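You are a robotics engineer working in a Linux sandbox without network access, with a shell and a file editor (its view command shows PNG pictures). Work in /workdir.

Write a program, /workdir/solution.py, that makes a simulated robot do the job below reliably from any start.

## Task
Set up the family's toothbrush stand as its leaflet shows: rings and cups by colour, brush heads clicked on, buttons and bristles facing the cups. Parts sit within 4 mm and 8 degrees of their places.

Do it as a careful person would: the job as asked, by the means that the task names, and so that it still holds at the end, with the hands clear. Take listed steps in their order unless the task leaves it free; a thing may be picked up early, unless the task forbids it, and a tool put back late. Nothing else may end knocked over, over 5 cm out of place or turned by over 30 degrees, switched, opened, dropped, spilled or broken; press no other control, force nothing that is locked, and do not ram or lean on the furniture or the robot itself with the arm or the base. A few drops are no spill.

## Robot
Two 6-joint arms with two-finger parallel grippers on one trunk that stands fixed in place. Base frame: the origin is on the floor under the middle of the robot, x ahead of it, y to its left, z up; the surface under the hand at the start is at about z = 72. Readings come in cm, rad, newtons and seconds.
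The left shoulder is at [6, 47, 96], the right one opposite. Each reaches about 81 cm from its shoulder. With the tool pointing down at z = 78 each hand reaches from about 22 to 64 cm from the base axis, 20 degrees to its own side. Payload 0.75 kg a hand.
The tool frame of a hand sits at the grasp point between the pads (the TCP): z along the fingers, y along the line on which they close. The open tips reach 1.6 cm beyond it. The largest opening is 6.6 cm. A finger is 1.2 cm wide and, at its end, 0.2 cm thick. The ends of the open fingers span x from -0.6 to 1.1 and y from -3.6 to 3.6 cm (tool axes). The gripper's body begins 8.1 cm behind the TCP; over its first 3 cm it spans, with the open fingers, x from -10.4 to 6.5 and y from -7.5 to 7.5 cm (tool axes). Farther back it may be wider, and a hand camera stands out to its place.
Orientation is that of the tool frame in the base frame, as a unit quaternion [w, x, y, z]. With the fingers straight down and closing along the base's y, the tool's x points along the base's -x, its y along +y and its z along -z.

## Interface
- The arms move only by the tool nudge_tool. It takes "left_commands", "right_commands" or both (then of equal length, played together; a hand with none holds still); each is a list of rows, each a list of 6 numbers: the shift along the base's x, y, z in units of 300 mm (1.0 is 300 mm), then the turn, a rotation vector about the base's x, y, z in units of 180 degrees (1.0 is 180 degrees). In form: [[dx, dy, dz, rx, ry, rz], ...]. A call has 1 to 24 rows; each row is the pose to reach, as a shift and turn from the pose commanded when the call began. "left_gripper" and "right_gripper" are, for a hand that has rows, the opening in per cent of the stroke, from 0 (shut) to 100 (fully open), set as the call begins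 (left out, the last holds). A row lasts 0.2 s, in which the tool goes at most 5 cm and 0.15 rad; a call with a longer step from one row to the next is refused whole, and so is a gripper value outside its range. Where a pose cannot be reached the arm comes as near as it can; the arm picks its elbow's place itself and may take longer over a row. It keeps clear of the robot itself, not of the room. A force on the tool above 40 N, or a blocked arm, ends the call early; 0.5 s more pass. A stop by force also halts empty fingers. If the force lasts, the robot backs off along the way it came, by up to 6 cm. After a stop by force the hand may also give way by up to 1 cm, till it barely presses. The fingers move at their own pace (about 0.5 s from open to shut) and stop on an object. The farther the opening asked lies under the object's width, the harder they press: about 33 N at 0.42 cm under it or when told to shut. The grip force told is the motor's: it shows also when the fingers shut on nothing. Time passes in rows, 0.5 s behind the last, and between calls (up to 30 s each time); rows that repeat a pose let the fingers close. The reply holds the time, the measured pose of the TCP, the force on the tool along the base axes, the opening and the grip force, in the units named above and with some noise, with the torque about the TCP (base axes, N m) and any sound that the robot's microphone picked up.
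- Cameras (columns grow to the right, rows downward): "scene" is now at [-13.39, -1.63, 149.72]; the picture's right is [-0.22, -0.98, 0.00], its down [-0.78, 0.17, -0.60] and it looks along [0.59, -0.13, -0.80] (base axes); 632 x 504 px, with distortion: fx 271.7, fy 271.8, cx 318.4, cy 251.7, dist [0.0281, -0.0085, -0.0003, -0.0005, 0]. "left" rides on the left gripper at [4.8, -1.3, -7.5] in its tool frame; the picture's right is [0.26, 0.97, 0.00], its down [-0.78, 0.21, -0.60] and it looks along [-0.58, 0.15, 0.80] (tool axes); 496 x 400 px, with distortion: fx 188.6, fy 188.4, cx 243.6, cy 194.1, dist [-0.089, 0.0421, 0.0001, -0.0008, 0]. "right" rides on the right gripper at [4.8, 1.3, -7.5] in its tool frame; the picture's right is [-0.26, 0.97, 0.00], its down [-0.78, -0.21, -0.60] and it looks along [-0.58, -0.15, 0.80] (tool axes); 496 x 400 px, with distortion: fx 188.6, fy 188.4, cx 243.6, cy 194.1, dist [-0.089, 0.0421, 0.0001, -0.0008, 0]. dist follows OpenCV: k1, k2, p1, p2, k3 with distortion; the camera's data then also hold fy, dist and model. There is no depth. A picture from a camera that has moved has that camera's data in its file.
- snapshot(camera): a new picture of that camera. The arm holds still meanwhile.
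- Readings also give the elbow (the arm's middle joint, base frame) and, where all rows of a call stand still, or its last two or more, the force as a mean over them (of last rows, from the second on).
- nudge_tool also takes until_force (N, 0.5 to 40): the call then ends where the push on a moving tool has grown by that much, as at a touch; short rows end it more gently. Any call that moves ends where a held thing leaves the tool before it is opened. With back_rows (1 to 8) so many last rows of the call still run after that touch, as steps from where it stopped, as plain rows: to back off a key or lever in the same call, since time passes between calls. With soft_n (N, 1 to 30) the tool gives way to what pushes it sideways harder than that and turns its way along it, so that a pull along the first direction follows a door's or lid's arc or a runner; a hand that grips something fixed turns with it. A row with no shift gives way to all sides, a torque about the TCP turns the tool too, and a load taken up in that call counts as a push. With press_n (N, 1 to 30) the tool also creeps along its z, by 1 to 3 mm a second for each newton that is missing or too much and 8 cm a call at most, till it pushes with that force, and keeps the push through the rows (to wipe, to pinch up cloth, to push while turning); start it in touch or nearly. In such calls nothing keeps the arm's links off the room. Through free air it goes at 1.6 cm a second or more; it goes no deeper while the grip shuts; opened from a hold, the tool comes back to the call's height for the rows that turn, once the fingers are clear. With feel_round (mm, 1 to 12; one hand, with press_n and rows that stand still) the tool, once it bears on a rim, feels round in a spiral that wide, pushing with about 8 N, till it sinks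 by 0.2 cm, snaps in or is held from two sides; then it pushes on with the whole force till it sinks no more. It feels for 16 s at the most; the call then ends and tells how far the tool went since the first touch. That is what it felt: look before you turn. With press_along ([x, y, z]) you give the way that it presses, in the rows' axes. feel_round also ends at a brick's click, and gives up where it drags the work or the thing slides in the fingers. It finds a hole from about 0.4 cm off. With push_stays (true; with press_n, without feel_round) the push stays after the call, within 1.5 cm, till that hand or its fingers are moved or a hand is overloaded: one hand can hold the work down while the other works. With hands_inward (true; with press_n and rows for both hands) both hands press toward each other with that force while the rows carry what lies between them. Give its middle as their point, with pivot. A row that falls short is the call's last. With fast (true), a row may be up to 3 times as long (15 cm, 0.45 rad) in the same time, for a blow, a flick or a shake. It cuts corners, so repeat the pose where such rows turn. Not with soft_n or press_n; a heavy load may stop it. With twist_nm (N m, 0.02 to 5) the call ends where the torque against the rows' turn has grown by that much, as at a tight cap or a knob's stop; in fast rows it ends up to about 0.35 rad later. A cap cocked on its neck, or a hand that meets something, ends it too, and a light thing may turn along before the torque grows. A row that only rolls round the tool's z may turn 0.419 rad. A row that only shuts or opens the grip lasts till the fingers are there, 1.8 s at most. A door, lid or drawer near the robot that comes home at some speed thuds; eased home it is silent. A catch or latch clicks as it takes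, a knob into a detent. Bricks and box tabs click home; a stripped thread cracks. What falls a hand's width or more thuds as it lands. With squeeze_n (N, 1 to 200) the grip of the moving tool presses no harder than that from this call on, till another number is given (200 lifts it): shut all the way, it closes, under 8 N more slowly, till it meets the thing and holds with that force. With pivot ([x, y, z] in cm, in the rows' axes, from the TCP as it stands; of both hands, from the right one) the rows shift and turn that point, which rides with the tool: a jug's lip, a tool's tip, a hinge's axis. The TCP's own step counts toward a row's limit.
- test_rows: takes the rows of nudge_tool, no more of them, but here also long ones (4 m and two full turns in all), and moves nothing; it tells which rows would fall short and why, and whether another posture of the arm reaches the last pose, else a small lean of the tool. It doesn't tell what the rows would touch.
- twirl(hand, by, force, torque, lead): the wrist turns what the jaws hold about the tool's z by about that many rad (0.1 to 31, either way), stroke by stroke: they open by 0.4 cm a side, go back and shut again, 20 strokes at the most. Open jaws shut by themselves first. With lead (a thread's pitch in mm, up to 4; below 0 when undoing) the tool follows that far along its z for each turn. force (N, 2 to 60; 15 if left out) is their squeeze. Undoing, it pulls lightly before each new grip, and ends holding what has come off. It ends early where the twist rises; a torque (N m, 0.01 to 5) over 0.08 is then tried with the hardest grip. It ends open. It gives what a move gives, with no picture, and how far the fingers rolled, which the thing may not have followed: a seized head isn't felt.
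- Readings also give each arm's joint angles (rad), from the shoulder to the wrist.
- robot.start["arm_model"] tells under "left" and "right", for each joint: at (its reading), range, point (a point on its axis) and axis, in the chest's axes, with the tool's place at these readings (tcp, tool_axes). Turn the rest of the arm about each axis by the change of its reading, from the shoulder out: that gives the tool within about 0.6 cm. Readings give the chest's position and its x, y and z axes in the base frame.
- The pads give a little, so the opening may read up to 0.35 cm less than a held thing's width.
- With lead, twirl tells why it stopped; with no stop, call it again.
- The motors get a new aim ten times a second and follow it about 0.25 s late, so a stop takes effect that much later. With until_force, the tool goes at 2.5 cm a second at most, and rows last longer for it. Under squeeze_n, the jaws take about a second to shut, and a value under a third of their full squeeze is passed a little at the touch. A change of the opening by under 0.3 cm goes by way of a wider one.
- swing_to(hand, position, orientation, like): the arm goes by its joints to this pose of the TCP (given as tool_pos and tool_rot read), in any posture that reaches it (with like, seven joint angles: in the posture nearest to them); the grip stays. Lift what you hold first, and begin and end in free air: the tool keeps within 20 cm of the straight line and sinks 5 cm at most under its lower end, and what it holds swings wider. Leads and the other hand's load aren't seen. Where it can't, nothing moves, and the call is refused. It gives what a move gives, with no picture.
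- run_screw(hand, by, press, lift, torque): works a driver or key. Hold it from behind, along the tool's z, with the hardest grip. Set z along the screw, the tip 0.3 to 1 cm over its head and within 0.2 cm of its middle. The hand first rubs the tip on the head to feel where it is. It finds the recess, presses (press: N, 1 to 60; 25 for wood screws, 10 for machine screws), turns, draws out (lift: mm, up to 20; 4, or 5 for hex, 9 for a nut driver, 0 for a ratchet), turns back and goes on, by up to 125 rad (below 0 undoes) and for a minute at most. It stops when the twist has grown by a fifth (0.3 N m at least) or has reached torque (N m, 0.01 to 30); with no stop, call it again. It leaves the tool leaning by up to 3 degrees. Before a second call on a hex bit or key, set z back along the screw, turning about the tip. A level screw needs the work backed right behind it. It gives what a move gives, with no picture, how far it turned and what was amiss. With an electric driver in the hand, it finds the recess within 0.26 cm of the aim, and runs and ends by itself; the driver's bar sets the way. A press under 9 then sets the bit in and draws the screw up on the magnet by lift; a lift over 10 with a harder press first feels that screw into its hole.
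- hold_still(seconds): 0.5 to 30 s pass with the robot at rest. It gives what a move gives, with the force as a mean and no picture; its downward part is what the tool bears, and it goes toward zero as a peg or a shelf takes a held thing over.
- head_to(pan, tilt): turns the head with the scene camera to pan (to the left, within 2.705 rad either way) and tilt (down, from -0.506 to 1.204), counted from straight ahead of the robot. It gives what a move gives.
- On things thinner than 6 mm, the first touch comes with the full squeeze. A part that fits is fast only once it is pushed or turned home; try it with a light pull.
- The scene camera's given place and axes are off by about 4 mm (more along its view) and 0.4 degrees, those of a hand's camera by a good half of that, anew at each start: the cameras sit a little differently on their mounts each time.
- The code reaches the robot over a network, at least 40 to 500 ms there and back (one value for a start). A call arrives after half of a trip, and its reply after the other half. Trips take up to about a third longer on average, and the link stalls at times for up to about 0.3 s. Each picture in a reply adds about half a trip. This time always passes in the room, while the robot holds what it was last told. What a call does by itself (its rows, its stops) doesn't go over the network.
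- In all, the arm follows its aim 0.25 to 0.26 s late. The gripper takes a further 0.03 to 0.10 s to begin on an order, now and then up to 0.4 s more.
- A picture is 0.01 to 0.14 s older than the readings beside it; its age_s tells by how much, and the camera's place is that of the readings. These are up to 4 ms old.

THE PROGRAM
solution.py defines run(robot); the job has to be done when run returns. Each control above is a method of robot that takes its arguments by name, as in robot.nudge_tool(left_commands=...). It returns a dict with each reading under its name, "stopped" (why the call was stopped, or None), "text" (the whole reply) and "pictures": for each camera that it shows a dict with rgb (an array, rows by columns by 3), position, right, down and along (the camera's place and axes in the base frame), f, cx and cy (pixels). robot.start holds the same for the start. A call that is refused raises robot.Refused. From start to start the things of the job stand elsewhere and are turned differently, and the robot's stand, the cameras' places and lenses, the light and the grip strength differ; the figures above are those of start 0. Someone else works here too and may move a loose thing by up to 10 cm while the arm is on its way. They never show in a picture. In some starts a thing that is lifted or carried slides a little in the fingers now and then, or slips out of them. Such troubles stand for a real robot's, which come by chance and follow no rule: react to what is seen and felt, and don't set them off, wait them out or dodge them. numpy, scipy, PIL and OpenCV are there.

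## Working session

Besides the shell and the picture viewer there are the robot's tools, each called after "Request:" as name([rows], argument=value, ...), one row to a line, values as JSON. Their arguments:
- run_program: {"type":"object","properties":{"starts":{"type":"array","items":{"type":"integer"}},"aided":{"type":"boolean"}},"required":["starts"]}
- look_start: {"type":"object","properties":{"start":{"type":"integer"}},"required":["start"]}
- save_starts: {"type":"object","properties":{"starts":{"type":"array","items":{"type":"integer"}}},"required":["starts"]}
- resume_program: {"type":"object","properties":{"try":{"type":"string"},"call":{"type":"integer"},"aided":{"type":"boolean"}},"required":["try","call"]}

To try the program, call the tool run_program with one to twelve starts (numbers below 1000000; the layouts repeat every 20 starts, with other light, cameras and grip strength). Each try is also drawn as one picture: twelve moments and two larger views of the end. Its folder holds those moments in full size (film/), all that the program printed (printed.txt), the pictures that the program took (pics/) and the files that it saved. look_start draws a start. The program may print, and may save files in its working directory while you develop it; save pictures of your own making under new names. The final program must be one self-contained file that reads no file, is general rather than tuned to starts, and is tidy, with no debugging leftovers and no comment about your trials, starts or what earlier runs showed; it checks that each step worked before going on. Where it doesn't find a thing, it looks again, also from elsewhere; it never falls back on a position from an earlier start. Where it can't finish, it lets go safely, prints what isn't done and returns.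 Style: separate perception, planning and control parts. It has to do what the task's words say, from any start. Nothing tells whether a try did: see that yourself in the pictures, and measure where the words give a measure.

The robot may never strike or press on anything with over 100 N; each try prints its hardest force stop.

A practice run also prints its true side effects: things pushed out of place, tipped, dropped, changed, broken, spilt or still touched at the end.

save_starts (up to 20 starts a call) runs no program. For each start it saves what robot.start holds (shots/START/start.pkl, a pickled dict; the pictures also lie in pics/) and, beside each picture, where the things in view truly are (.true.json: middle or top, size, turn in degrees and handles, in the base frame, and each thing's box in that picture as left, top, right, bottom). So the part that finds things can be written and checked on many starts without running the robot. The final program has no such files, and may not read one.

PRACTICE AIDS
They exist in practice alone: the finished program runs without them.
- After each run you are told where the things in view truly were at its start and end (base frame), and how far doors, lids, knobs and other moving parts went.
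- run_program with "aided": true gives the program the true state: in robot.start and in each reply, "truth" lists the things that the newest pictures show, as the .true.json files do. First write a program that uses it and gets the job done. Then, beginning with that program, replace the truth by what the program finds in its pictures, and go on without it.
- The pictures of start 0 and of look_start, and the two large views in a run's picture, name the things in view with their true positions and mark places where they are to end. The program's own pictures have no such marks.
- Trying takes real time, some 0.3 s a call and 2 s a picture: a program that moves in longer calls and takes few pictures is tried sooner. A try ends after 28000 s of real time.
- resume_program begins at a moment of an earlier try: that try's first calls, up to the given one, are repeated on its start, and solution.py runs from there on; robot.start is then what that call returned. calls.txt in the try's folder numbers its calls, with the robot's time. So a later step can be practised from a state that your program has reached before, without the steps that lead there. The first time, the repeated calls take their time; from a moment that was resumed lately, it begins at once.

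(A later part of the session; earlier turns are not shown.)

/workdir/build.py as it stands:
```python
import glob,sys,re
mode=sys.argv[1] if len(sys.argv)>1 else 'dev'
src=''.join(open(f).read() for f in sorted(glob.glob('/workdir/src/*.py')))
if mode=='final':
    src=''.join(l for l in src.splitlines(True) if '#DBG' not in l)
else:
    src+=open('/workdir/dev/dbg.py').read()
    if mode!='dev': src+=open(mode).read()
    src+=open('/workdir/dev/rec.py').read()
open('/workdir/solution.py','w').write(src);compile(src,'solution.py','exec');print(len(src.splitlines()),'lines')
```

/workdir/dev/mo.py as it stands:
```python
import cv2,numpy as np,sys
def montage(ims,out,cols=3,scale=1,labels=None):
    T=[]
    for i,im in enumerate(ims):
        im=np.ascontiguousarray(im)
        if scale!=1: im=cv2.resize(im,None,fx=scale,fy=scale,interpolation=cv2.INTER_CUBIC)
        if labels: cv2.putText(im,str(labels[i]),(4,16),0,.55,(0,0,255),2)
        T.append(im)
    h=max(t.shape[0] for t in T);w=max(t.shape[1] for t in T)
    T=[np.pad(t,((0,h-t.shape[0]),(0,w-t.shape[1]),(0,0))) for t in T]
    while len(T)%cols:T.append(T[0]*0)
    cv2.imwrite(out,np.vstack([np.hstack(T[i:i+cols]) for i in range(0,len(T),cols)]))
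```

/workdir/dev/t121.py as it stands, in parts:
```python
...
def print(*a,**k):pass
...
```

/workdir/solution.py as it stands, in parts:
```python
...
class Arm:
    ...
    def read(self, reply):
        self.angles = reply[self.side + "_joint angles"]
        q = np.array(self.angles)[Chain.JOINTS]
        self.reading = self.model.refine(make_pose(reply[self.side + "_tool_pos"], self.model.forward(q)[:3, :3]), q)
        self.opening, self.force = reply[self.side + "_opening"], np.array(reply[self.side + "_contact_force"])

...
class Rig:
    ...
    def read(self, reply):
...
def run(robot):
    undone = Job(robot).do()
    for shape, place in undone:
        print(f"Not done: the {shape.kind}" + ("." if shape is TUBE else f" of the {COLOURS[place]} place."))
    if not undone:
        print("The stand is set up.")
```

```bash
cd /workdir; export OMP_NUM_THREADS=1 OPENBLAS_NUM_THREADS=1; python3 build.py final; python3 dev/lint.py; cat dev/t103.py | head -120; cat dev/rec.py; sed -n 1,60p dev/lib.py
```

```text
2584 lines
unused arg find_fallen votes
unused def run
unused arg edges eye
unused arg hides eye
UNDEFINED top self
UNDEFINED top points
UNDEFINED top margin
UNDEFINED top x
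UNDEFINED top inside
longest 136 lines >140: 0
# closed-loop smoke test of the task logic on a kinematic fake robot, perception stubbed by truth
exec(open('/workdir/dev/t30.py').read().split("if __name__")[0])
exec(open('/workdir/dev/dbg.py').read().split('def angles')[1].join(['def angles','']).split('def dump')[0])
import types
def dump(*a):pass
def setback(j,m):
    if not isinstance(m,Trouble):raise m
DEBUG.update(t=0,recorder=types.SimpleNamespace(log=[]))
class Fake:
    class Refused(Exception):pass
    def __init__(s):
        s.start=st;s.q={a.side:a.reading.copy() for a in arms};s.model={a.side:a.model for a in arms};s.open={k:6.6 for k in SIDES};s.aim={k:v.copy() for k,v in s.q.items()};s.t=0;s.heard=None;s.job=None
    def reply(s):
        r=dict(t=s.t,stopped=None,text='',heard=s.heard);s.heard=None
        for k in SIDES:
            if s.job:
                a=s.job.rig.arms[k=='right'];gap=s.aim[k]-a.rest_aim(s.q[k])+a.bias;s.q[k]=s.q[k]+gap-np.clip(gap,-a.PLAY,a.PLAY)
            q=s.q[k];r.update({k+'_joint angles':np.insert(q,2,0),k+'_tool_pos':s.model[k].forward(q)[:3,3],k+'_opening':s.open[k],k+'_contact_force':[0,0,0]})
        return r
    def swing_to(s,hand,position,orientation,like):
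        s.aim[hand]=s.model[hand].refine(make_pose(position,Rotation.from_quat(np.roll(orientation,-1)).as_matrix()),s.q[hand]);return s.reply()
    def nudge_tool(s,**o):
        for k in SIDES:
            if k+'_commands' in o:
                T=s.model[k].forward(s.aim[k]);s.t+=.2*len(o[k+'_commands'])+.5
                for row in o[k+'_commands']:
                    s.aim[k]=s.model[k].refine(make_pose(T[:3,3]+np.array(row[:3])*30,rotation(np.array(row[3:])*np.pi)@T[:3,:3]),s.aim[k]);s.reply()
            if k+'_gripper' in o:s.open[k]=o[k+'_gripper']*.066 or s.width
        return s.reply()
    def snapshot(s,camera):
        p=dict(st['pictures'][camera])
        if camera!='scene':
            a=s.job.rig.arms[camera=='right'];T=a.model.forward(s.q[camera])@a.eye.mount;p.update(position=T[:3,3],right=T[:3,0],down=T[:3,1],along=T[:3,2])
        return dict(pictures={camera:p})
def fit_of(pose):return types.SimpleNamespace(pose=pose.copy(),support=.7,mark=.9,count=100,spread=.1,merit=.88)
rng=np.random.default_rng(0)
locate=lambda w,p,pose,*a,**k:fit_of(pose)
locate_held=lambda w,p,tool,g,v:(fit_of(tool@g),False);DEBUG['slides']=[]
locate_goal=lambda w,p,v:(w.goal(p),v,True)
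locate_seated=lambda w,p,v:fit_of(upright(w.goal(p)[:3,3],yaw_of(p.pose)+rng.normal()*.04))
gone=lambda *a:[]
_roll=roll_of_held
def roll_of_held(pose,view):_roll(pose,view);return .02
_take=Worker.take
def take(s,arm,part,access):R.width=width_at(part.shape,access.grasp);_take(s,arm,part,access)
Worker.take=take
_press=Rig.presses
def press(s,arm,point,forces):
    arm.part.clicked=rng.random()<.7;return _press(s,arm,point,forces[:1])
Rig.presses=press
R=Fake();job=Job(R);R.job=job;w=true_world(int(sys.argv[1]));job.world.__dict__.update(w.__dict__);job.scout.get_bearings=lambda:None;job.scout.search=lambda:None
print(job.do(),R.t)


class Tape:
    def __init__(self):
        self.count = self.size = 0

    def __len__(self):
        return self.count

    def append(self, record):
        import pickle
        data = pickle.dumps(record)
        with open("tape.%02d" % (self.size // 30000000), "ab") as file:
            file.write(data)
        self.count, self.size = self.count + 1, self.size + len(data)


class Recorder:
    def __init__(self, robot):
        self.robot, self.start, self.Refused, self.log = robot, robot.start, robot.Refused, Tape()
        self.log.append(("start", {}, self.strip(robot.start)))

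    def strip(self, reply):
        return {k: ({c: {**p, "rgb": cv2.imencode(".png", p["rgb"], [cv2.IMWRITE_PNG_COMPRESSION, 1])[1]} for c, p in v.items()} if k == "pictures" else v) for k, v in reply.items()}

    def __getattr__(self, name):
        def call(**args):
            try:
                reply = getattr(self.robot, name)(**args)
            except self.Refused as error:
                self.log.append((name, args, str(error)))
                raise
            self.log.append((name, args, self.strip(reply)))
            return reply
        return call


real_run = run


def run(robot):
    import traceback
    recorder = Recorder(robot)
    DEBUG["recorder"] = recorder
    try:
        real_run(recorder)
    except Exception:
        print(traceback.format_exc())
import glob,pickle,sys,time
sys.path.insert(0,'/workdir/dev')
for _f in sorted(glob.glob('/workdir/src/*.py')): exec(compile(open(_f).read(),_f,'exec'))
from mo import montage
DEBUG={}
np.set_printoptions(precision=3,suppress=True,linewidth=170)
def setup(st):
    chest=make_pose(st['chest position'],np.array(st['chest axes']).T)
    chains={s:Chain(st['arm_model'][s],chest) for s in SIDES}
    eyes={s:Eye(st['pictures'][s],chains[s],chains[s].forward(np.array(st['arm_model'][s]['at'])[Chain.JOINTS])) for s in SIDES}
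    eyes['scene']=Eye(st['pictures']['scene'])
    return chains,eyes
def old_views(path,eyes=None):
    L=pickle.load(open(path+'/log.pkl','rb'));V=[]
    for k,s,p,R,r in L:
        if k=='start':
            st=r;last=r;off=p
            if eyes is None: chains,eyes=setup(st)
        if k=='go':last=r
        if k=='snap':
            v=View(r['pictures'][s],eyes[s],None if s=='scene' else np.array(last[s+'_joint angles'])[Chain.JOINTS],last.get(s+'_opening'));v.side=s;V.append(v)
    for s in SIDES:
        W=[v for v in V if v.side==s]
        m=np.percentile([v.rgb.max(2) for v in W],70,axis=0)<85
        for v in W:v.blocked=m
    return st,off,eyes,V
def ortho(v,c,w,h,ppc=60,normal=None):
    """picture resampled on the vertical plane through c facing the camera; returns BGR with cm ticks"""
    c=np.array(c,float);d=v.position-c;d[2]=0;d=unit(d) if normal is None else np.array(normal,float);s=np.cross(UP,d)
    xs=(np.arange(int(w*ppc))-w*ppc/2)/ppc;zs=-(np.arange(int(h*ppc))-h*ppc/2)/ppc
    P=c+xs[None,:,None]*s+zs[:,None,None]*UP
    uv=v.project(P).astype(np.float32);im=cv2.remap(v.rgb[...,::-1].copy(),uv[...,0],uv[...,1],cv2.INTER_CUBIC)
    for z in np.arange(np.ceil((c[2]-h/2)*2),(c[2]+h/2)*2)/2:
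        y=int(round((c[2]+h/2-z)*ppc));cv2.line(im,(0,y),(12,y),(0,0,255))
        if z==int(z):cv2.putText(im,'%d'%z,(14,y+4),0,.4,(0,0,255))
    for x in np.arange(-int(w),int(w)+1)/2:
        u=int(round((x+w/2)*ppc));cv2.line(im,(u,im.shape[0]-(16 if x==0 else 8)),(u,im.shape[0]),(0,0,255))
    return im
def plan(v,c,w,h,ppc=30):
    c=np.array(c,float);ys=-(np.arange(int(w*ppc))-w*ppc/2)/ppc;xs=-(np.arange(int(h*ppc))-h*ppc/2)/ppc
    P=c+ys[None,:,None]*np.array([0,1,0])+xs[:,None,None]*np.array([1,0,0])
    uv=v.project(P).astype(np.float32);im=cv2.remap(v.rgb[...,::-1].copy(),uv[...,0],uv[...,1],cv2.INTER_CUBIC)
    k=1 if w<20 else 2 if w<50 else 5
    for x in np.arange(np.ceil((c[0]-h/2)/k),(c[0]+h/2)/k)*k:
        y=int(round((c[0]+h/2-x)*ppc));cv2.line(im,(0,y),(12,y),(0,0,255));cv2.putText(im,'%d'%x,(14,y+4),0,.4,(0,0,255))
    for x in np.arange(np.ceil((c[1]-w/2)/k),(c[1]+w/2)/k)*k:
        u=int(round((c[1]+w/2-x)*ppc));cv2.line(im,(u,0),(u,10),(0,0,255));cv2.putText(im,'%d'%x,(u-6,22),0,.4,(0,0,255))
    return im
import json
def truth(n):
    f=glob.glob(f'/workdir/shots/{n%20}/pics/*scene*.true.json')[0]
    return json.load(open(f))['things']
def shape_of(name):
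    return HANDLE if 'handle' in name else RING if 'ring' in name else CUP if 'cup' in name else TUBE if 'tube' in name else HEAD
def true_pose(t):
    s=shape_of(t['name']);return upright(np.array(t['centre'])-s.middle,rad(t['yaw']-90))
def overlay(v,items,centre=None,half=None,size=300,margin=1.25):
    """items: (shape,pose); crop around the first"""
    pts=[]
    for s,p in items:
```

```bash
cd /workdir; diff -r /tmp/src_024 src | head -400
```

```text
diff -r /tmp/src_024/bb_shapes.py src/bb_shapes.py
185c185,186
<                 [(0.2, 1.04, y, 6.55, 0.15) for y in (-0.3, 0, 0.3)] + [(0.2, 1.04, y, z, 0.15) for y in (-0.15, 0.15) for z in (5.85, 7.25)]
---
>                 [(0.2, 1.04, y, 6.55, 0.15) for y in (-0.3, 0, 0.3)]
>                 + [(0.2, 1.04, y, z, 0.15) for y in (-0.15, 0.15) for z in (5.85, 7.25)]
218,219c219,221
<         balls = [(0.3, side * (self.opening / 2 + y), z, r) for side in (-1, 1) for y, z, r in ((0.3, 0, 1.6), (1, -3, 2.3), (1.5, -6.5, 3))]
<         balls = np.array(balls + [(0, y, -10, 4.3) for y in (-5, 0, 5)] + [(4.6, 0, -9, 3.9), (-6, 0, -12, 4.5), (-10, 0, -12, 4.5), (0, 0, -15, 4.5)])
---
>         finger = (0.3, 0, 1.6), (1, -3, 2.3), (1.5, -6.5, 3)
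>         body = [(0, y, -10, 4.3) for y in (-5, 0, 5)] + [(4.6, 0, -9, 3.9), (-6, 0, -12, 4.5), (-10, 0, -12, 4.5), (0, 0, -15, 4.5)]
>         balls = np.array([(0.3, side * (self.opening / 2 + y), z, r) for side in (-1, 1) for y, z, r in finger] + body)
diff -r /tmp/src_024/c_camera.py src/c_camera.py
93,99d92
<     def rays(self, pixels):
<         return self.local_rays(pixels) @ self.pose[:3, :3].T
< 
<     def on_level(self, pixels, z):
<         rays = self.rays(pixels)
<         return self.position + rays * ((z - self.position[2]) / np.minimum(rays[:, 2:], -1e-3))
< 
172c165
<     def add(self, view, partners=None):
---
>     def add(self, view):
181,183c174
<         alike = sorted(self.views, key=lambda v: -v.pose[:3, 2] @ view.pose[:3, 2]
<                        + np.linalg.norm(v.position - view.position) / 60)
<         for other in alike[:partners]:
---
>         for other in self.views:
207c198
<             hessian, gradient, agreeing = np.diag(prior), prior * errors, dict.fromkeys(self.eyes, 0)
---
>             hessian, gradient = np.diag(prior), prior * errors
222,223d212
<                 for eye in {a.eye, b.eye}:
<                     agreeing[eye] += int((np.abs(miss) < 2).sum())
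229d217
<         return agreeing
diff -r /tmp/src_024/d_fit.py src/d_fit.py
75d74
<         self.covariance = columns @ columns.T
87,91d85
<         self.covariance = columns @ np.linalg.inv(self.hessian) @ columns.T
< 
<     @property
<     def spread(self):
<         return np.sqrt(np.linalg.eigvalsh(self.covariance[:3, :3])[-1])
121c115
<             hessian, gradient, parts, self.merits = np.eye(len(value)), -value.copy(), [], []
---
>             hessian, gradient, parts, merits = np.eye(len(value)), -value.copy(), [], []
124c118
<                 self.merits.append(weight)
---
>                 merits.append(weight)
134,135c128,129
<         self.hessian, self.count = hessian, sum(t.count for t in self.traces)
<         self.support = float(np.concatenate(self.merits).mean())
---
>         self.count = sum(t.count for t in self.traces)
>         self.support = float(np.concatenate(merits).mean())
diff -r /tmp/src_024/e_find.py src/e_find.py
165c165,166
<         return freedom((doubt, doubt, 0.06 if level else 0.5 * doubt), np.array([1, 1, 0]) * (0.01 if level else 0.4 * doubt), pose[:3, :3])
---
>         rise, lean = (0.06, 0.01) if level else (0.5 * doubt, 0.4 * doubt)
>         return freedom((doubt, doubt, rise), (lean, lean, 0), pose[:3, :3])
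245c246
<     print("   goal fit %.2f n %d spread %.2f" % (fit.support, fit.count, fit.spread), (world.goal(part, bearer=fit.pose) - goal)[:3, 3].round(2), [s.round(2) for s in fit.slips.values()], handle and fit is other)  #DBG
---
>     print("   goal fit %.2f n %d" % (fit.support, fit.count), (world.goal(part, bearer=fit.pose) - goal)[:3, 3].round(2), [s.round(2) for s in fit.slips.values()], handle and fit is other)  #DBG
333c334
<             score, point, axis = max(options, key=lambda option: option[0])
---
>             _, point, axis = max(options, key=lambda option: option[0])
335d335
<             print("  rod %.2f" % score, point.round(1), axis.round(2))  #DBG
diff -r /tmp/src_024/f_plan.py src/f_plan.py
35c35
<     """Whether a part is in its place and wants a small turn at the most."""
---
>     """Whether a part is in its place and wants a small turn at the most.  It may seem to lie deeper than it can."""
37c37,38
<     return (np.abs(misfit(shape, pose, goal)) < slack * limits).all()
---
>     miss = misfit(shape, pose, goal)
>     return (np.abs(miss._replace(above=max(miss.above, miss.above / -2))) < slack * limits).all()
236c237,238
<                 first, last = (self.raised(q + chance.normal(size=6) * chance.choice([0, 0.1]), chance.choice(levels)) for q in (start, end))
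---
>                 first, last = (self.raised(q + chance.normal(size=6) * chance.choice([0, 0.1]), chance.choice(levels))
>                                for q in (start, end))
309c311
<         cost = 0.1 * np.linalg.norm(grid - toward, axis=1) + 0.04 * np.linalg.norm(grid - self.part.middle, axis=1) - np.minimum(free, 4.5)
---
>         cost = cdist(grid, [toward, self.part.middle]) @ [0.1, 0.04] - np.minimum(free, 4.5)
377c379,380
<     loose = [p for p in world.known() if p.shape is shape and not p.seated and (p.place == place or p.colour == "pale" and not p.clicked)]
---
>     loose = [part for part in world.known() if part.shape is shape and not part.seated
>              and (part.place == place or part.colour == "pale" and not part.clicked)]
diff -r /tmp/src_024/h_task.py src/h_task.py
192,193c192,193
<     # When a part doesn't go into its place: by how many leeways it is aimed farther along the hand's line of sight.
<     HUNT = (0, 0, 1, -1, 2, -2)
---
>     # While a part doesn't go into its place: by how many leeways it is aimed along and across the hand's line of sight.
>     HUNT = ((0, 0), (0, 0), (1, 0), (-1, 0), (0, 1.3), (0, -1.3), (2, 0), (-2, 0))
262c262
<         print("   held %.2f n %d spread %.2f" % (fit.support, fit.count, fit.spread), change[:3].round(2), np.degrees(change[3:]).round(1), arm.opening, "slid" * slid, " ".join("%.2f" % f.support for f in DEBUG["slides"]))  #DBG
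---
>         print("   held %.2f n %d" % (fit.support, fit.count), change[:3].round(2), np.degrees(change[3:]).round(1), arm.opening, "slid" * slid, " ".join("%.2f" % f.support for f in DEBUG["slides"]))  #DBG
342c342
<             astray = force <= 8 and sunk > 1.0 or force == 8 and sunk < 0.1
---
>             astray = force <= 8 and sunk > 1.0 or force == 8 and sunk < -0.15
358c358
<         for leeways in self.HUNT:
---
>         for along, across in self.HUNT:
360c360
<             aim = shifted(goal, ahead * leeways * GRIPS[part.shape].leeway)
---
>             aim = shifted(goal, (along * ahead + across * np.cross(UP, ahead)) * GRIPS[part.shape].leeway)
```

```bash
cd /workdir; export OMP_NUM_THREADS=1 OPENBLAS_NUM_THREADS=1; grep -n "def load" -A25 dev/lib.py | head -60; ls runs | tail -12; cat > dev/t140.py <<'E'
# open-loop replay of a tape through solution.py
import sys,importlib.util,time,traceback
G={}
exec(open('/workdir/dev/lib.py').read(),G)
L=G['load'](sys.argv[1])
spec=importlib.util.spec_from_file_location('sol','/workdir/solution.py');sol=importlib.util.module_from_spec(spec);spec.loader.exec_module(sol)
class End(BaseException):pass
class R:
    class Refused(Exception):pass
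    def __init__(s):s.start=L[0][2];s.i=1;s.skips=0
    def __getattr__(s,name):
        def call(**a):
            j=s.i
            def same(k):
                n,b,r=L[k]
                return n==name and (name!='snapshot' or b==a) and (name!='nudge_tool' or set(b)==set(a))
            while j<len(L) and j<s.i+6 and not same(j):j+=1
            if j>=len(L):print('tape end');raise End
            if not same(j):
                s.skips+=1
                print('diverged at',s.i,name,list(a),'vs',L[s.i][0],list(L[s.i][1]))
                if s.skips>15:raise End
                k=s.i-1
                while L[k][0]!=name or isinstance(L[k][2],str) or (name=='snapshot' and L[k][1]!=a):k-=1
                return L[k][2]
            if j>s.i:print('skipped',j-s.i,'at',s.i)
            s.i=j+1
            if isinstance(L[j][2],str):raise s.Refused(L[j][2])
            return L[j][2]
        return call
r=R();t=time.time()
try:sol.run(r)
except End:pass
print('at',r.i,'of',len(L),time.time()-t)
E
(timeout 500 python3 dev/t140.py runs/024_start137 > /tmp/r137.txt 2>&1 &) ; timeout 500 python3 dev/t103.py 5 2>&1 | tail -5; sleep 120; tail -30 /tmp/r137.txt
```

```text
80:def load(path):
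81-    if glob.glob(path+'/tape.*'):
82-        L=[]
83-        for f in sorted(glob.glob(path+'/tape.*')):
84-            f=open(f,'rb')
85-            while f.peek(1):L.append(pickle.load(f))
86-    else:L=pickle.loads(b''.join(open(f,'rb').read() for f in sorted(glob.glob(path+'/log.pkl*'))))
87-    for name,args,r in L:
88-        if isinstance(r,dict) and 'pictures' in r:
89-            r['pictures']={k:Lazy(p) for k,p in r['pictures'].items()}
90-    return L
91-class Lazy(dict):
92-    def __getitem__(s,k):
93-        v=dict.__getitem__(s,k);return cv2.imdecode(v,1) if k=='rgb' else v
94-def new_views(path,upto=None):
95-    L=load(path);st=L[0][2];chains,eyes=setup(st);V=[];last=st
96-    for name,args,r in L[1:upto]:
97-        if not isinstance(r,dict):continue
98-        if name=='snapshot':
99-            s=args['camera']
100-            v=View(r['pictures'][s],eyes[s],None if s=='scene' else np.array(last[s+'_joint angles'])[Chain.JOINTS],last.get(s+'_opening'));v.side=s;V.append(v)
101-        else:last=r
102-    return st,eyes,V
103-def calibrated(path,upto=None):
104-    L=load(path);st=L[0][2];arms={s:Arm(s,st) for s in SIDES};head=Eye(st['pictures']['scene']);V=[]
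105-    for name,args,r in L[1:upto]:
023_start133
023_start136
024_start137
024_start138
024_start140
024_start143
024_start144
024_start146
024_start147
024_start150
024_start151
024_start155
   glide 0.25 [2.2 0.7 1.9] [0 0 0]
   glide 0 [ 0.   0.4 -7.1] [0 0 0]
   down [-0.8  0.2 -2.8] [0 0 0] 1601.3000000000002 0
   seat yellow cup 0.70 mark 0.90 n 100 fronts 0 aside 0.00 above 0.00 lean 0.0 turn 0.0 1605.1000000000001 0
[] 1616.6000000000001
The stand is set up.
at 1032 of 1032 87.06062698364258
```

```bash
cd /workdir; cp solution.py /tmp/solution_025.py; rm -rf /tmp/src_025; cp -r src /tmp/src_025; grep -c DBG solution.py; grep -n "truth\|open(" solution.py
```

```text
0
```

Request:
run_program(starts=[200,201,202,203,204,205,206,207,208,209], aided=false)

```text
start 200: the program ran to its end; ended at 1815 s after 989 calls; force stops 0; side effects: none; picture: runs/025_start200/film.png
truly, at the start (base frame, cm): toothbrush handle middle [57.5, 22.0, 80.1], turned -65.0 degrees; blue name ring middle [27.2, -0.8, 73.0], turned -31.0 degrees; blue rinsing cup middle [42.8, -25.4, 76.8], turned -102.0 degrees; toothbrush handle middle [57.5, -20.5, 80.1], turned -130.0 degrees; pink name ring middle [25.7, 8.6, 72.4], turned 111.0 degrees; pink rinsing cup middle [29.2, 19.7, 76.8], turned -80.0 degrees; toothbrush handle middle [52.0, 27.2, 80.1], turned -105.0 degrees; green name ring middle [26.7, -6.8, 72.4], turned 157.0 degrees; green rinsing cup middle [38.7, 24.5, 76.8], turned 154.0 degrees; toothbrush handle middle [52.0, -25.2, 80.1], turned -35.0 degrees; yellow name ring middle [33.9, 3.0, 73.3], turned 28.0 degrees; yellow rinsing cup middle [32.3, -13.6, 76.8], turned 99.0 degrees; orange toothpaste tube middle [39.5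, -17.1, 79.2], turned -4.0 degrees; brush head middle [38.3, 11.6, 76.7], turned -120.0 degrees; brush head middle [38.3, 4.4, 76.7], turned -70.0 degrees; brush head middle [38.4, -2.7, 76.7], turned -40.0 degrees
truly, at the end (base frame, cm): toothbrush handle middle [57.0, 13.3, 80.7], turned -88.0 degrees; blue name ring middle [57.0, 13.3, 85.7], turned 159.0 degrees; blue rinsing cup middle [50.8, 13.1, 77.4], turned 90.0 degrees; toothbrush handle middle [57.0, -11.3, 80.7], turned -89.0 degrees; pink name ring middle [57.0, 6.1, 85.7], turned -93.0 degrees; pink rinsing cup middle [50.8, 6.0, 77.4], turned 22.0 degrees; toothbrush handle middle [57.0, 6.1, 80.7], turned -90.0 degrees; green name ring middle [57.1, -4.2, 85.7], turned 69.0 degrees; green rinsing cup middle [50.8, -4.2, 77.4], turned -105.0 degrees; toothbrush handle middle [57.1, -4.2, 80.7], turned -90.0 degrees; yellow name ring middle [57.1, -11.3, 85.7], turned 70.0 degrees; yellow rinsing cup middle [50.8, -11.2, 77.4], turned -142.0 degrees; orange toothpaste tube middle [57.0, 0.9, 79.8], turned -90.0 degrees; brush head middle [56.8, 13.3, 90.0], turned -89.0 degrees; brush head middle [56.8, -4.2, 90.0], turned -90.0 degrees; brush head middle [56.8, 6.1, 90.0], turned -89.0 degrees
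The stand is set up.

start 201: the program ran to its end; ended at 1939 s after 929 calls; force stops 0; side effects: none; picture: runs/025_start201/film.png
truly, at the start (base frame, cm): toothbrush handle middle [57.5, 22.0, 80.1], turned -65.0 degrees; blue name ring middle [34.4, -4.9, 73.3], turned -125.0 degrees; blue rinsing cup middle [42.5, -23.5, 76.8], turned -90.0 degrees; toothbrush handle middle [57.5, -20.5, 80.1], turned -130.0 degrees; pink name ring middle [29.7, 8.5, 73.3], turned -126.0 degrees; pink rinsing cup middle [30.4, 22.8, 76.8], turned -71.0 degrees; toothbrush handle middle [52.0, 27.2, 80.1], turned -105.0 degrees; green name ring middle [28.8, -9.5, 73.3], turned -169.0 degrees; green rinsing cup middle [44.9, 25.0, 76.8], turned -26.0 degrees; toothbrush handle middle [52.0, -25.2, 80.1], turned -35.0 degrees; yellow name ring middle [34.0, 3.2, 73.3], turned -37.0 degrees; yellow rinsing cup middle [31.3, -20.0, 76.8], turned 99.0 degrees; orange toothpaste tube middle [47.9, -33.9, 78.3], turned 92.0 degrees; brush head middle [38.3, 11.6, 76.7], turned -120.0 degrees; brush head middle [38.3, 4.4, 76.7], turned -70.0 degrees; brush head middle [38.4, -2.7, 76.7], turned -40.0 degrees
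truly, at the end (base frame, cm): toothbrush handle middle [57.1, 13.3, 80.7], turned -89.0 degrees; blue name ring middle [57.2, 13.3, 85.7], turned -114.0 degrees; blue rinsing cup middle [51.0, 13.4, 77.4], turned 82.0 degrees; toothbrush handle middle [57.2, -11.3, 80.7], turned -90.0 degrees; pink name ring middle [57.0, 6.1, 85.7], turned -167.0 degrees; pink rinsing cup middle [50.8, 6.2, 77.4], turned 69.0 degrees; toothbrush handle middle [57.1, 6.2, 80.7], turned -89.0 degrees; green name ring middle [57.1, -4.2, 85.7], turned -50.0 degrees; green rinsing cup middle [51.0, -4.1, 77.4], turned 46.0 degrees; toothbrush handle middle [57.1, -4.2, 80.7], turned -88.0 degrees; yellow name ring middle [57.2, -11.3, 85.7], turned -38.0 degrees; yellow rinsing cup middle [50.9, -11.2, 77.4], turned -121.0 degrees; orange toothpaste tube middle [57.1, 1.0, 79.8], turned -91.0 degrees; brush head middle [56.9, 13.3, 90.0], turned -87.0 degrees; brush head middle [56.9, 6.1, 90.0], turned -85.0 degrees; brush head middle [56.9, -11.3, 90.0], turned -93.0 degrees
The stand is set up.

start 202: the program ran to its end; ended at 2007 s after 1010 calls; force stops 0; side effects: none; picture: runs/025_start202/film.png
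truly, at the start (base frame, cm): toothbrush handle middle [57.5, 22.0, 80.1], turned -65.0 degrees; blue name ring middle [30.5, -2.2, 73.3], turned -15.0 degrees; blue rinsing cup middle [40.8, -26.4, 76.8], turned 163.0 degrees; toothbrush handle middle [57.5, -20.5, 80.1], turned -130.0 degrees; pink name ring middle [31.5, 10.0, 73.3], turned -90.0 degrees; pink rinsing cup middle [31.9, 16.9, 76.8], turned 151.0 degrees; toothbrush handle middle [52.0, 27.2, 80.1], turned -105.0 degrees; green name ring middle [29.8, -7.9, 73.3], turned -168.0 degrees; green rinsing cup middle [40.8, 26.9, 76.8], turned 76.0 degrees; toothbrush handle middle [52.0, -25.2, 80.1], turned -35.0 degrees; yellow name ring middle [34.2, 4.3, 73.3], turned -62.0 degrees; yellow rinsing cup middle [31.3, -14.9, 76.8], turned -95.0 degrees; orange toothpaste tube middle [39.4, -41.3, 78.3], turned -81.0 degrees; brush head middle [38.3, 11.6, 76.7], turned -120.0 degrees; brush head middle [38.3, 4.4, 76.7], turned -70.0 degrees; brush head middle [38.4, -2.7, 76.7], turned -40.0 degrees
truly, at the end (base frame, cm): toothbrush handle middle [57.1, 13.3, 80.7], turned -89.0 degrees; blue name ring middle [57.1, 13.3, 85.7], turned -46.0 degrees; blue rinsing cup middle [50.8, 13.3, 77.4], turned -24.0 degrees; toothbrush handle middle [57.0, -11.3, 80.7], turned -91.0 degrees; pink name ring middle [57.1, 6.2, 85.7], turned 178.0 degrees; pink rinsing cup middle [50.9, 6.1, 77.4], turned 70.0 degrees; toothbrush handle middle [57.0, 6.2, 80.7], turned -88.0 degrees; green name ring middle [57.2, -4.2, 85.7], turned -30.0 degrees; green rinsing cup middle [50.9, -4.3, 77.4], turned -54.0 degrees; toothbrush handle middle [57.1, -4.2, 80.7], turned -91.0 degrees; yellow name ring middle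 [57.0, -11.3, 85.7], turned -51.0 degrees; yellow rinsing cup middle [50.8, -11.3, 77.4], turned 34.0 degrees; orange toothpaste tube middle [57.1, 0.9, 79.8], turned -89.0 degrees; brush head middle [56.8, 13.3, 90.0], turned -91.0 degrees; brush head middle [56.9, -4.2, 90.0], turned -91.0 degrees; brush head middle [56.8, -11.3, 90.0], turned -90.0 degrees
Setback: the orange tube isn't seen where it was.
The stand is set up.

start 203: the program ran to its end; ended at 1964 s after 995 calls; force stops 0; side effects: none; picture: runs/025_start203/film.png
truly, at the start (base frame, cm): toothbrush handle middle [57.5, 27.0, 80.1], turned -65.0 degrees; blue name ring middle [28.3, 3.9, 73.3], turned 24.0 degrees; blue rinsing cup middle [44.0, -18.7, 76.8], turned -84.0 degrees; toothbrush handle middle [57.5, -15.5, 80.1], turned -130.0 degrees; pink name ring middle [26.6, 18.8, 72.4], turned -128.0 degrees; pink rinsing cup middle [30.5, 27.0, 76.8], turned -46.0 degrees; toothbrush handle middle [52.0, 32.2, 80.1], turned -105.0 degrees; green name ring middle [27.0, -1.1, 72.9], turned 71.0 degrees; green rinsing cup middle [41.5, 30.5, 76.8], turned -90.0 degrees; toothbrush handle middle [52.0, -20.2, 80.1], turned -35.0 degrees; yellow name ring middle [28.6, 9.7, 73.3], turned 147.0 degrees; yellow rinsing cup middle [29.4, -11.3, 76.8], turned 122.0 degrees; orange toothpaste tube middle [45.8, -33.8, 78.3], turned -151.0 degrees; brush head middle [38.3, 16.6, 76.7], turned -120.0 degrees; brush head middle [38.3, 9.4, 76.7], turned -70.0 degrees; brush head middle [38.4, 2.3, 76.7], turned -40.0 degrees
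truly, at the end (base frame, cm): toothbrush handle middle [57.2, 18.3, 80.7], turned -90.0 degrees; blue name ring middle [57.2, 18.3, 85.7], turned 115.0 degrees; blue rinsing cup middle [50.8, 18.3, 77.4], turned -117.0 degrees; toothbrush handle middle [57.1, -6.3, 80.7], turned -88.0 degrees; pink name ring middle [57.0, 11.1, 85.7], turned -28.0 degrees; pink rinsing cup middle [50.8, 11.2, 77.4], turned -104.0 degrees; toothbrush handle middle [57.1, 11.2, 80.7], turned -91.0 degrees; green name ring middle [57.1, 0.9, 85.7], turned -175.0 degrees; green rinsing cup middle [50.9, 0.8, 77.4], turned 31.0 degrees; toothbrush handle middle [57.1, 0.8, 80.7], turned -89.0 degrees; yellow name ring middle [57.1, -6.3, 85.7], turned 81.0 degrees; yellow rinsing cup middle [50.8, -6.2, 77.4], turned 42.0 degrees; orange toothpaste tube middle [57.2, 6.0, 79.8], turned -93.0 degrees; brush head middle [57.0, 18.3, 90.0], turned -87.0 degrees; brush head middle [56.8, 11.2, 90.0], turned -93.0 degrees; brush head middle [56.9, 0.8, 90.0], turned -92.0 degrees
Setback: the pink ring wasn't gripped.
The stand is set up.

start 204: the program ran to its end; ended at 1727 s after 976 calls; force stops 0; side effects: none; picture: runs/025_start204/film.png
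truly, at the start (base frame, cm): toothbrush handle middle [57.5, 22.0, 80.1], turned -65.0 degrees; blue name ring middle [28.9, -3.1, 73.3], turned -145.0 degrees; blue rinsing cup middle [41.5, -27.4, 76.8], turned 15.0 degrees; toothbrush handle middle [57.5, -20.5, 80.1], turned -130.0 degrees; pink name ring middle [26.9, 14.8, 72.9], turned 61.0 degrees; pink rinsing cup middle [31.3, 26.1, 76.8], turned -42.0 degrees; toothbrush handle middle [52.0, 27.2, 80.1], turned -105.0 degrees; green name ring middle [27.5, -10.6, 73.1], turned 26.0 degrees; green rinsing cup middle [42.8, 29.3, 76.8], turned 13.0 degrees; toothbrush handle middle [52.0, -25.2, 80.1], turned -35.0 degrees; yellow name ring middle [28.6, 5.8, 73.3], turned -89.0 degrees; yellow rinsing cup middle [33.0, -16.5, 76.8], turned -90.0 degrees; orange toothpaste tube middle [40.6, -17.4, 79.2], turned -149.0 degrees; brush head middle [38.3, 11.6, 76.7], turned -120.0 degrees; brush head middle [38.3, 4.4, 76.7], turned -70.0 degrees; brush head middle [38.4, -2.7, 76.7], turned -40.0 degrees
truly, at the end (base frame, cm): toothbrush handle middle [57.1, 13.4, 80.7], turned -88.0 degrees; blue name ring middle [57.1, 13.3, 85.7], turned -46.0 degrees; blue rinsing cup middle [50.8, 13.3, 77.4], turned 176.0 degrees; toothbrush handle middle [57.0, -11.2, 80.7], turned -88.0 degrees; pink name ring middle [57.0, 6.2, 85.7], turned 165.0 degrees; pink rinsing cup middle [50.9, 6.1, 77.4], turned -113.0 degrees; toothbrush handle middle [57.0, 6.2, 80.7], turned -94.0 degrees; green name ring middle [57.2, -4.1, 85.7], turned -139.0 degrees; green rinsing cup middle [51.0, -4.2, 77.4], turned 103.0 degrees; toothbrush handle middle [57.1, -4.1, 80.7], turned -89.0 degrees; yellow name ring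 middle [57.0, -11.1, 85.7], turned -155.0 degrees; yellow rinsing cup middle [50.9, -11.2, 77.4], turned 44.0 degrees; orange toothpaste tube middle [57.0, 1.0, 79.8], turned 90.0 degrees; brush head middle [56.9, 13.4, 90.0], turned -92.0 degrees; brush head middle [56.9, -4.1, 90.0], turned -90.0 degrees; brush head middle [56.8, 6.2, 90.0], turned -88.0 degrees
Setback: the blue cup isn't seen where it was put.
The stand is set up.

start 205: the program ran to its end; ended at 1946 s after 1130 calls; force stops 0; side effects: none; picture: runs/025_start205/film.png
truly, at the start (base frame, cm): toothbrush handle middle [62.5, 12.0, 80.1], turned -65.0 degrees; blue name ring middle [31.6, -12.7, 72.4], turned 71.0 degrees; blue rinsing cup middle [54.0, -47.0, 75.9], turned -64.0 degrees; toothbrush handle middle [62.5, -30.5, 80.1], turned -130.0 degrees; pink name ring middle [33.6, 2.9, 73.3], turned -159.0 degrees; pink rinsing cup middle [35.3, 13.4, 76.8], turned 124.0 degrees; toothbrush handle middle [57.0, 17.2, 80.1], turned -105.0 degrees; green name ring middle [39.0, -16.1, 73.3], turned -104.0 degrees; green rinsing cup middle [46.5, 15.5, 76.8], turned -90.0 degrees; toothbrush handle middle [57.0, -35.2, 80.1], turned -35.0 degrees; yellow name ring middle [30.9, -3.5, 72.4], turned -123.0 degrees; yellow rinsing cup middle [34.7, -24.1, 76.8], turned -10.0 degrees; orange toothpaste tube middle [48.9, -30.8, 79.2], turned 107.0 degrees; brush head middle [43.3, 1.6, 76.7], turned -120.0 degrees; brush head middle [43.3, -5.6, 76.7], turned -70.0 degrees; brush head middle [43.4, -12.7, 76.7], turned -40.0 degrees
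truly, at the end (base frame, cm): toothbrush handle middle [62.0, -21.3, 80.7], turned -91.0 degrees; blue name ring middle [62.0, 3.4, 85.7], turned 111.0 degrees; blue rinsing cup middle [55.9, 3.3, 77.4], turned -23.0 degrees; toothbrush handle middle [62.0, -3.8, 80.7], turned -91.0 degrees; pink name ring middle [61.9, -3.8, 85.7], turned 128.0 degrees; pink rinsing cup middle [55.8, -3.9, 77.4], turned 114.0 degrees; toothbrush handle middle [62.0, 3.4, 80.7], turned -87.0 degrees; green name ring middle [61.9, -14.2, 85.7], turned -30.0 degrees; green rinsing cup middle [55.7, -14.1, 77.4], turned 100.0 degrees; toothbrush handle middle [62.0, -14.2, 80.7], turned -88.0 degrees; yellow name ring middle [62.0, -21.2, 85.7], turned -102.0 degrees; yellow rinsing cup middle [55.8, -21.4, 77.4], turned 130.0 degrees; orange toothpaste tube middle [62.1, -9.0, 79.8], turned -90.0 degrees; brush head middle [61.7, -3.8, 90.0], turned -92.0 degrees; brush head middle [61.8, 3.3, 90.0], turned -90.0 degrees; brush head middle [61.8, -21.2, 90.0], turned -92.0 degrees
Setback: the arm was stopped: stopped in row 13 (right hand): the held thing left the tool; the commanded pose is now the measured one.
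The stand is set up.

start 206: the program ran to its end; ended at 1727 s after 921 calls; force stops 0; side effects: none; picture: runs/025_start206/film.png
truly, at the start (base frame, cm): toothbrush handle middle [57.5, 32.0, 80.1], turned -65.0 degrees; blue name ring middle [26.4, 5.2, 72.4], turned 82.0 degrees; blue rinsing cup middle [47.4, -25.3, 75.9], turned 143.0 degrees; toothbrush handle middle [57.5, -10.5, 80.1], turned -130.0 degrees; pink name ring middle [26.6, 16.2, 72.4], turned -123.0 degrees; pink rinsing cup middle [32.3, 30.6, 76.8], turned 66.0 degrees; toothbrush handle middle [52.0, 37.2, 80.1], turned -105.0 degrees; green name ring middle [33.1, 1.8, 73.3], turned -134.0 degrees; green rinsing cup middle [44.7, 33.6, 76.8], turned 28.0 degrees; toothbrush handle middle [52.0, -15.2, 80.1], turned -35.0 degrees; yellow name ring middle [34.3, 14.2, 73.3], turned -3.0 degrees; yellow rinsing cup middle [30.6, -5.0, 76.8], turned 17.0 degrees; orange toothpaste tube middle [43.2, -6.0, 79.2], turned 92.0 degrees; brush head middle [38.3, 21.6, 76.7], turned -120.0 degrees; brush head middle [38.3, 14.4, 76.7], turned -70.0 degrees; brush head middle [38.4, 7.3, 76.7], turned -40.0 degrees
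truly, at the end (base frame, cm): toothbrush handle middle [57.2, 23.3, 80.7], turned -90.0 degrees; blue name ring middle [57.2, 23.2, 85.7], turned -136.0 degrees; blue rinsing cup middle [51.0, 23.2, 77.4], turned 144.0 degrees; toothbrush handle middle [57.1, -1.3, 80.7], turned -92.0 degrees; pink name ring middle [57.1, 16.1, 85.7], turned 39.0 degrees; pink rinsing cup middle [50.9, 16.1, 77.4], turned 7.0 degrees; toothbrush handle middle [57.1, 16.1, 80.7], turned -91.0 degrees; green name ring middle [57.0, 5.9, 85.7], turned -150.0 degrees; green rinsing cup middle [51.0, 5.7, 77.4], turned 137.0 degrees; toothbrush handle middle [57.1, 5.8, 80.7], turned -91.0 degrees; yellow name ring middle [57.1, -1.2, 85.7], turned -43.0 degrees; yellow rinsing cup middle [50.8, -1.2, 77.4], turned 97.0 degrees; orange toothpaste tube middle [57.1, 11.0, 79.8], turned 90.0 degrees; brush head middle [56.9, 23.3, 90.0], turned -88.0 degrees; brush head middle [56.8, 5.8, 90.0], turned -87.0 degrees; brush head middle [56.9, -1.3, 90.0], turned -90.0 degrees
Setback: the pink ring wasn't gripped.
The stand is set up.

start 207: the program ran to its end; ended at 1838 s after 1066 calls; force stops 0; side effects: none; picture: runs/025_start207/film.png
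truly, at the start (base frame, cm): toothbrush handle middle [62.5, 27.0, 80.1], turned -65.0 degrees; blue name ring middle [31.4, 5.3, 72.4], turned -58.0 degrees; blue rinsing cup middle [50.5, -20.2, 76.8], turned 174.0 degrees; toothbrush handle middle [62.5, -15.5, 80.1], turned -130.0 degrees; pink name ring middle [39.1, 13.4, 73.3], turned 38.0 degrees; pink rinsing cup middle [37.5, 23.5, 76.8], turned -90.0 degrees; toothbrush handle middle [57.0, 32.2, 80.1], turned -105.0 degrees; green name ring middle [30.9, -7.6, 72.4], turned -65.0 degrees; green rinsing cup middle [45.8, 25.1, 76.8], turned -163.0 degrees; toothbrush handle middle [57.0, -20.2, 80.1], turned -35.0 degrees; yellow name ring middle [36.5, 9.0, 73.3], turned -90.0 degrees; yellow rinsing cup middle [33.4, -17.8, 76.8], turned 90.0 degrees; orange toothpaste tube middle [41.8, -20.8, 79.2], turned 135.0 degrees; brush head middle [43.3, 16.6, 76.7], turned -120.0 degrees; brush head middle [43.3, 9.4, 76.7], turned -70.0 degrees; brush head middle [43.4, 2.3, 76.7], turned -40.0 degrees
truly, at the end (base frame, cm): toothbrush handle middle [62.1, 18.4, 80.7], turned -89.0 degrees; blue name ring middle [62.1, 18.4, 85.7], turned -88.0 degrees; blue rinsing cup middle [55.8, 18.2, 77.4], turned 165.0 degrees; toothbrush handle middle [62.1, 0.8, 80.7], turned -90.0 degrees; pink name ring middle [62.0, 11.1, 85.7], turned -1.0 degrees; pink rinsing cup middle [55.8, 11.2, 77.4], turned 38.0 degrees; toothbrush handle middle [62.1, 11.1, 80.7], turned -88.0 degrees; green name ring middle [62.1, 0.8, 85.7], turned -77.0 degrees; green rinsing cup middle [55.8, 0.8, 77.4], turned 88.0 degrees; toothbrush handle middle [62.1, -6.3, 80.7], turned -90.0 degrees; yellow name ring middle [62.0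, -6.3, 85.7], turned -78.0 degrees; yellow rinsing cup middle [55.9, -6.2, 77.4], turned 10.0 degrees; orange toothpaste tube middle [62.1, 6.0, 79.8], turned 89.0 degrees; brush head middle [61.9, 18.4, 90.0], turned -89.0 degrees; brush head middle [61.8, 11.1, 90.0], turned -88.0 degrees; brush head middle [61.9, 0.8, 90.0], turned -88.0 degrees
Setback: the handle doesn't go into its place.
Setback: the pink cup wasn't gripped.
The stand is set up.

start 208: the program ran to its end; ended at 1802 s after 978 calls; force stops 0; side effects: none; picture: runs/025_start208/film.png
truly, at the start (base frame, cm): toothbrush handle middle [62.5, 27.0, 80.1], turned -65.0 degrees; blue name ring middle [32.3, -0.9, 73.0], turned 22.0 degrees; blue rinsing cup middle [52.8, -30.8, 75.9], turned 5.0 degrees; toothbrush handle middle [62.5, -15.5, 80.1], turned -130.0 degrees; pink name ring middle [32.1, 13.7, 72.9], turned -98.0 degrees; pink rinsing cup middle [34.6, 22.4, 76.8], turned -7.0 degrees; toothbrush handle middle [57.0, 32.2, 80.1], turned -105.0 degrees; green name ring middle [36.5, -3.0, 73.3], turned -90.0 degrees; green rinsing cup middle [43.7, 26.8, 76.8], turned -42.0 degrees; toothbrush handle middle [57.0, -20.2, 80.1], turned -35.0 degrees; yellow name ring middle [39.4, 7.7, 73.3], turned -110.0 degrees; yellow rinsing cup middle [38.0, -11.5, 76.8], turned -90.0 degrees; orange toothpaste tube middle [45.2, -9.7, 79.2], turned -61.0 degrees; brush head middle [43.3, 16.6, 76.7], turned -120.0 degrees; brush head middle [43.3, 9.4, 76.7], turned -70.0 degrees; brush head middle [43.4, 2.3, 76.7], turned -40.0 degrees
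truly, at the end (base frame, cm): toothbrush handle middle [62.1, 18.4, 80.7], turned -89.0 degrees; blue rinsing cup middle [55.8, 18.4, 77.4], turned -115.0 degrees; toothbrush handle middle [62.1, -6.3, 80.7], turned -91.0 degrees; pink rinsing cup middle [55.8, 11.1, 77.4], turned -97.0 degrees; toothbrush handle middle [62.0, 11.2, 80.7], turned -88.0 degrees; green name ring middle [62.0, 0.9, 85.7], turned -112.0 degrees; green rinsing cup middle [55.9, 0.7, 77.4], turned 28.0 degrees; toothbrush handle middle [62.0, 0.9, 80.7], turned -90.0 degrees; yellow name ring middle [62.1, -6.3, 85.7], turned -112.0 degrees; yellow rinsing cup middle [55.8, -6.3, 77.4], turned 9.0 degrees; orange toothpaste tube middle [62.1, 6.0, 79.8], turned -89.0 degrees; brush head middle [61.8, -6.3, 90.0], turned -89.0 degrees; brush head middle [61.8, 11.1, 90.0], turned -87.0 degrees; brush head middle [61.8, 0.9, 90.0], turned -91.0 degrees; brush head middle [61.9, 18.4, 90.0], turned -91.0 degrees
The stand is set up.

start 209: the program ran to its end; ended at 1880 s after 1081 calls; force stops 0; side effects: none; picture: runs/025_start209/film.png
truly, at the start (base frame, cm): toothbrush handle middle [62.5, 17.0, 80.1], turned -65.0 degrees; blue name ring middle [36.5, -7.0, 73.3], turned -90.0 degrees; blue rinsing cup middle [49.9, -28.9, 76.8], turned 74.0 degrees; toothbrush handle middle [62.5, -25.5, 80.1], turned -130.0 degrees; pink name ring middle [32.0, 3.5, 72.9], turned 166.0 degrees; pink rinsing cup middle [35.3, 14.3, 76.8], turned 75.0 degrees; toothbrush handle middle [57.0, 22.2, 80.1], turned -105.0 degrees; green name ring middle [36.5, -13.0, 73.3], turned -90.0 degrees; green rinsing cup middle [40.8, 24.3, 76.8], turned -88.0 degrees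; toothbrush handle middle [57.0, -30.2, 80.1], turned -35.0 degrees; yellow name ring middle [32.5, -2.8, 73.0], turned 156.0 degrees; yellow rinsing cup middle [35.5, -19.4, 76.8], turned -175.0 degrees; orange toothpaste tube middle [34.3, -31.1, 79.2], turned -17.0 degrees; brush head middle [43.3, 6.6, 76.7], turned -120.0 degrees; brush head middle [43.3, -0.6, 76.7], turned -70.0 degrees; brush head middle [43.4, -7.7, 76.7], turned -40.0 degrees
truly, at the end (base frame, cm): toothbrush handle middle [61.9, 8.4, 80.7], turned -90.0 degrees; blue name ring middle [61.9, 8.4, 85.7], turned -100.0 degrees; blue rinsing cup middle [55.8, 8.5, 77.4], turned 175.0 degrees; toothbrush handle middle [61.9, -16.2, 80.7], turned -94.0 degrees; pink name ring middle [61.9, 1.4, 85.7], turned -40.0 degrees; pink rinsing cup middle [55.7, 1.3, 77.4], turned 15.0 degrees; toothbrush handle middle [62.0, 1.3, 80.7], turned -90.0 degrees; green name ring middle [61.8, -9.0, 85.7], turned -51.0 degrees; green rinsing cup middle [55.5, -9.1, 77.4], turned 31.0 degrees; toothbrush handle middle [61.8, -9.0, 80.7], turned -90.0 degrees; yellow name ring middle [61.9, -16.1, 85.7], turned 56.0 degrees; yellow rinsing cup middle [55.5, -16.2, 77.4], turned 107.0 degrees; orange toothpaste tube middle [62.0, -3.9, 79.8], turned -91.0 degrees; brush head middle [61.6, -9.0, 90.0], turned -91.0 degrees; brush head middle [61.7, 1.3, 90.0], turned -92.0 degrees; brush head middle [61.7, 8.4, 90.0], turned -91.0 degrees
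Setback: the blue cup isn't seen in the hand.
Setback: there is no room to put the blue cup down.
Setback: there is no room to put the blue cup down.
Setback: there is no room to put the blue cup down.
Setback: a part had to be let go.
The stand is set up.
```

```bash
cd /workdir; ls runs/025_start209 runs/025_start209/film; ls runs/025_start209/pics | tail -8; python3 -c "
from PIL import Image
import glob
for f in sorted(glob.glob('runs/025_start209/film/*'))+['runs/025_start209/film.png']:
    try:print(f,Image.open(f).size)
    except Exception as e:print(f)
"
```

```text
runs/025_start209:
calls.txt
film
film.png
pics
printed.txt
solution.py

runs/025_start209/film:
00_0s.png
01_149s.png
02_319s.png
03_594s.png
04_889s.png
05_1078s.png
06_1198s.png
07_1392s.png
08_1556s.png
09_1758s.png
10_1825s.png
11_1880s.png
994_right.json
994_right.png
996_left.json
996_left.png
997_right.json
997_right.png
999_left.json
999_left.png
runs/025_start209/film/00_0s.png (640, 400)
runs/025_start209/film/01_149s.png (640, 400)
runs/025_start209/film/02_319s.png (640, 400)
runs/025_start209/film/03_594s.png (640, 400)
runs/025_start209/film/04_889s.png (640, 400)
runs/025_start209/film/05_1078s.png (640, 400)
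runs/025_start209/film/06_1198s.png (640, 400)
runs/025_start209/film/07_1392s.png (640, 400)
runs/025_start209/film/08_1556s.png (640, 400)
runs/025_start209/film/09_1758s.png (640, 400)
runs/025_start209/film/10_1825s.png (640, 400)
runs/025_start209/film/11_1880s.png (640, 400)
runs/025_start209/film.png (1280, 1000)
```

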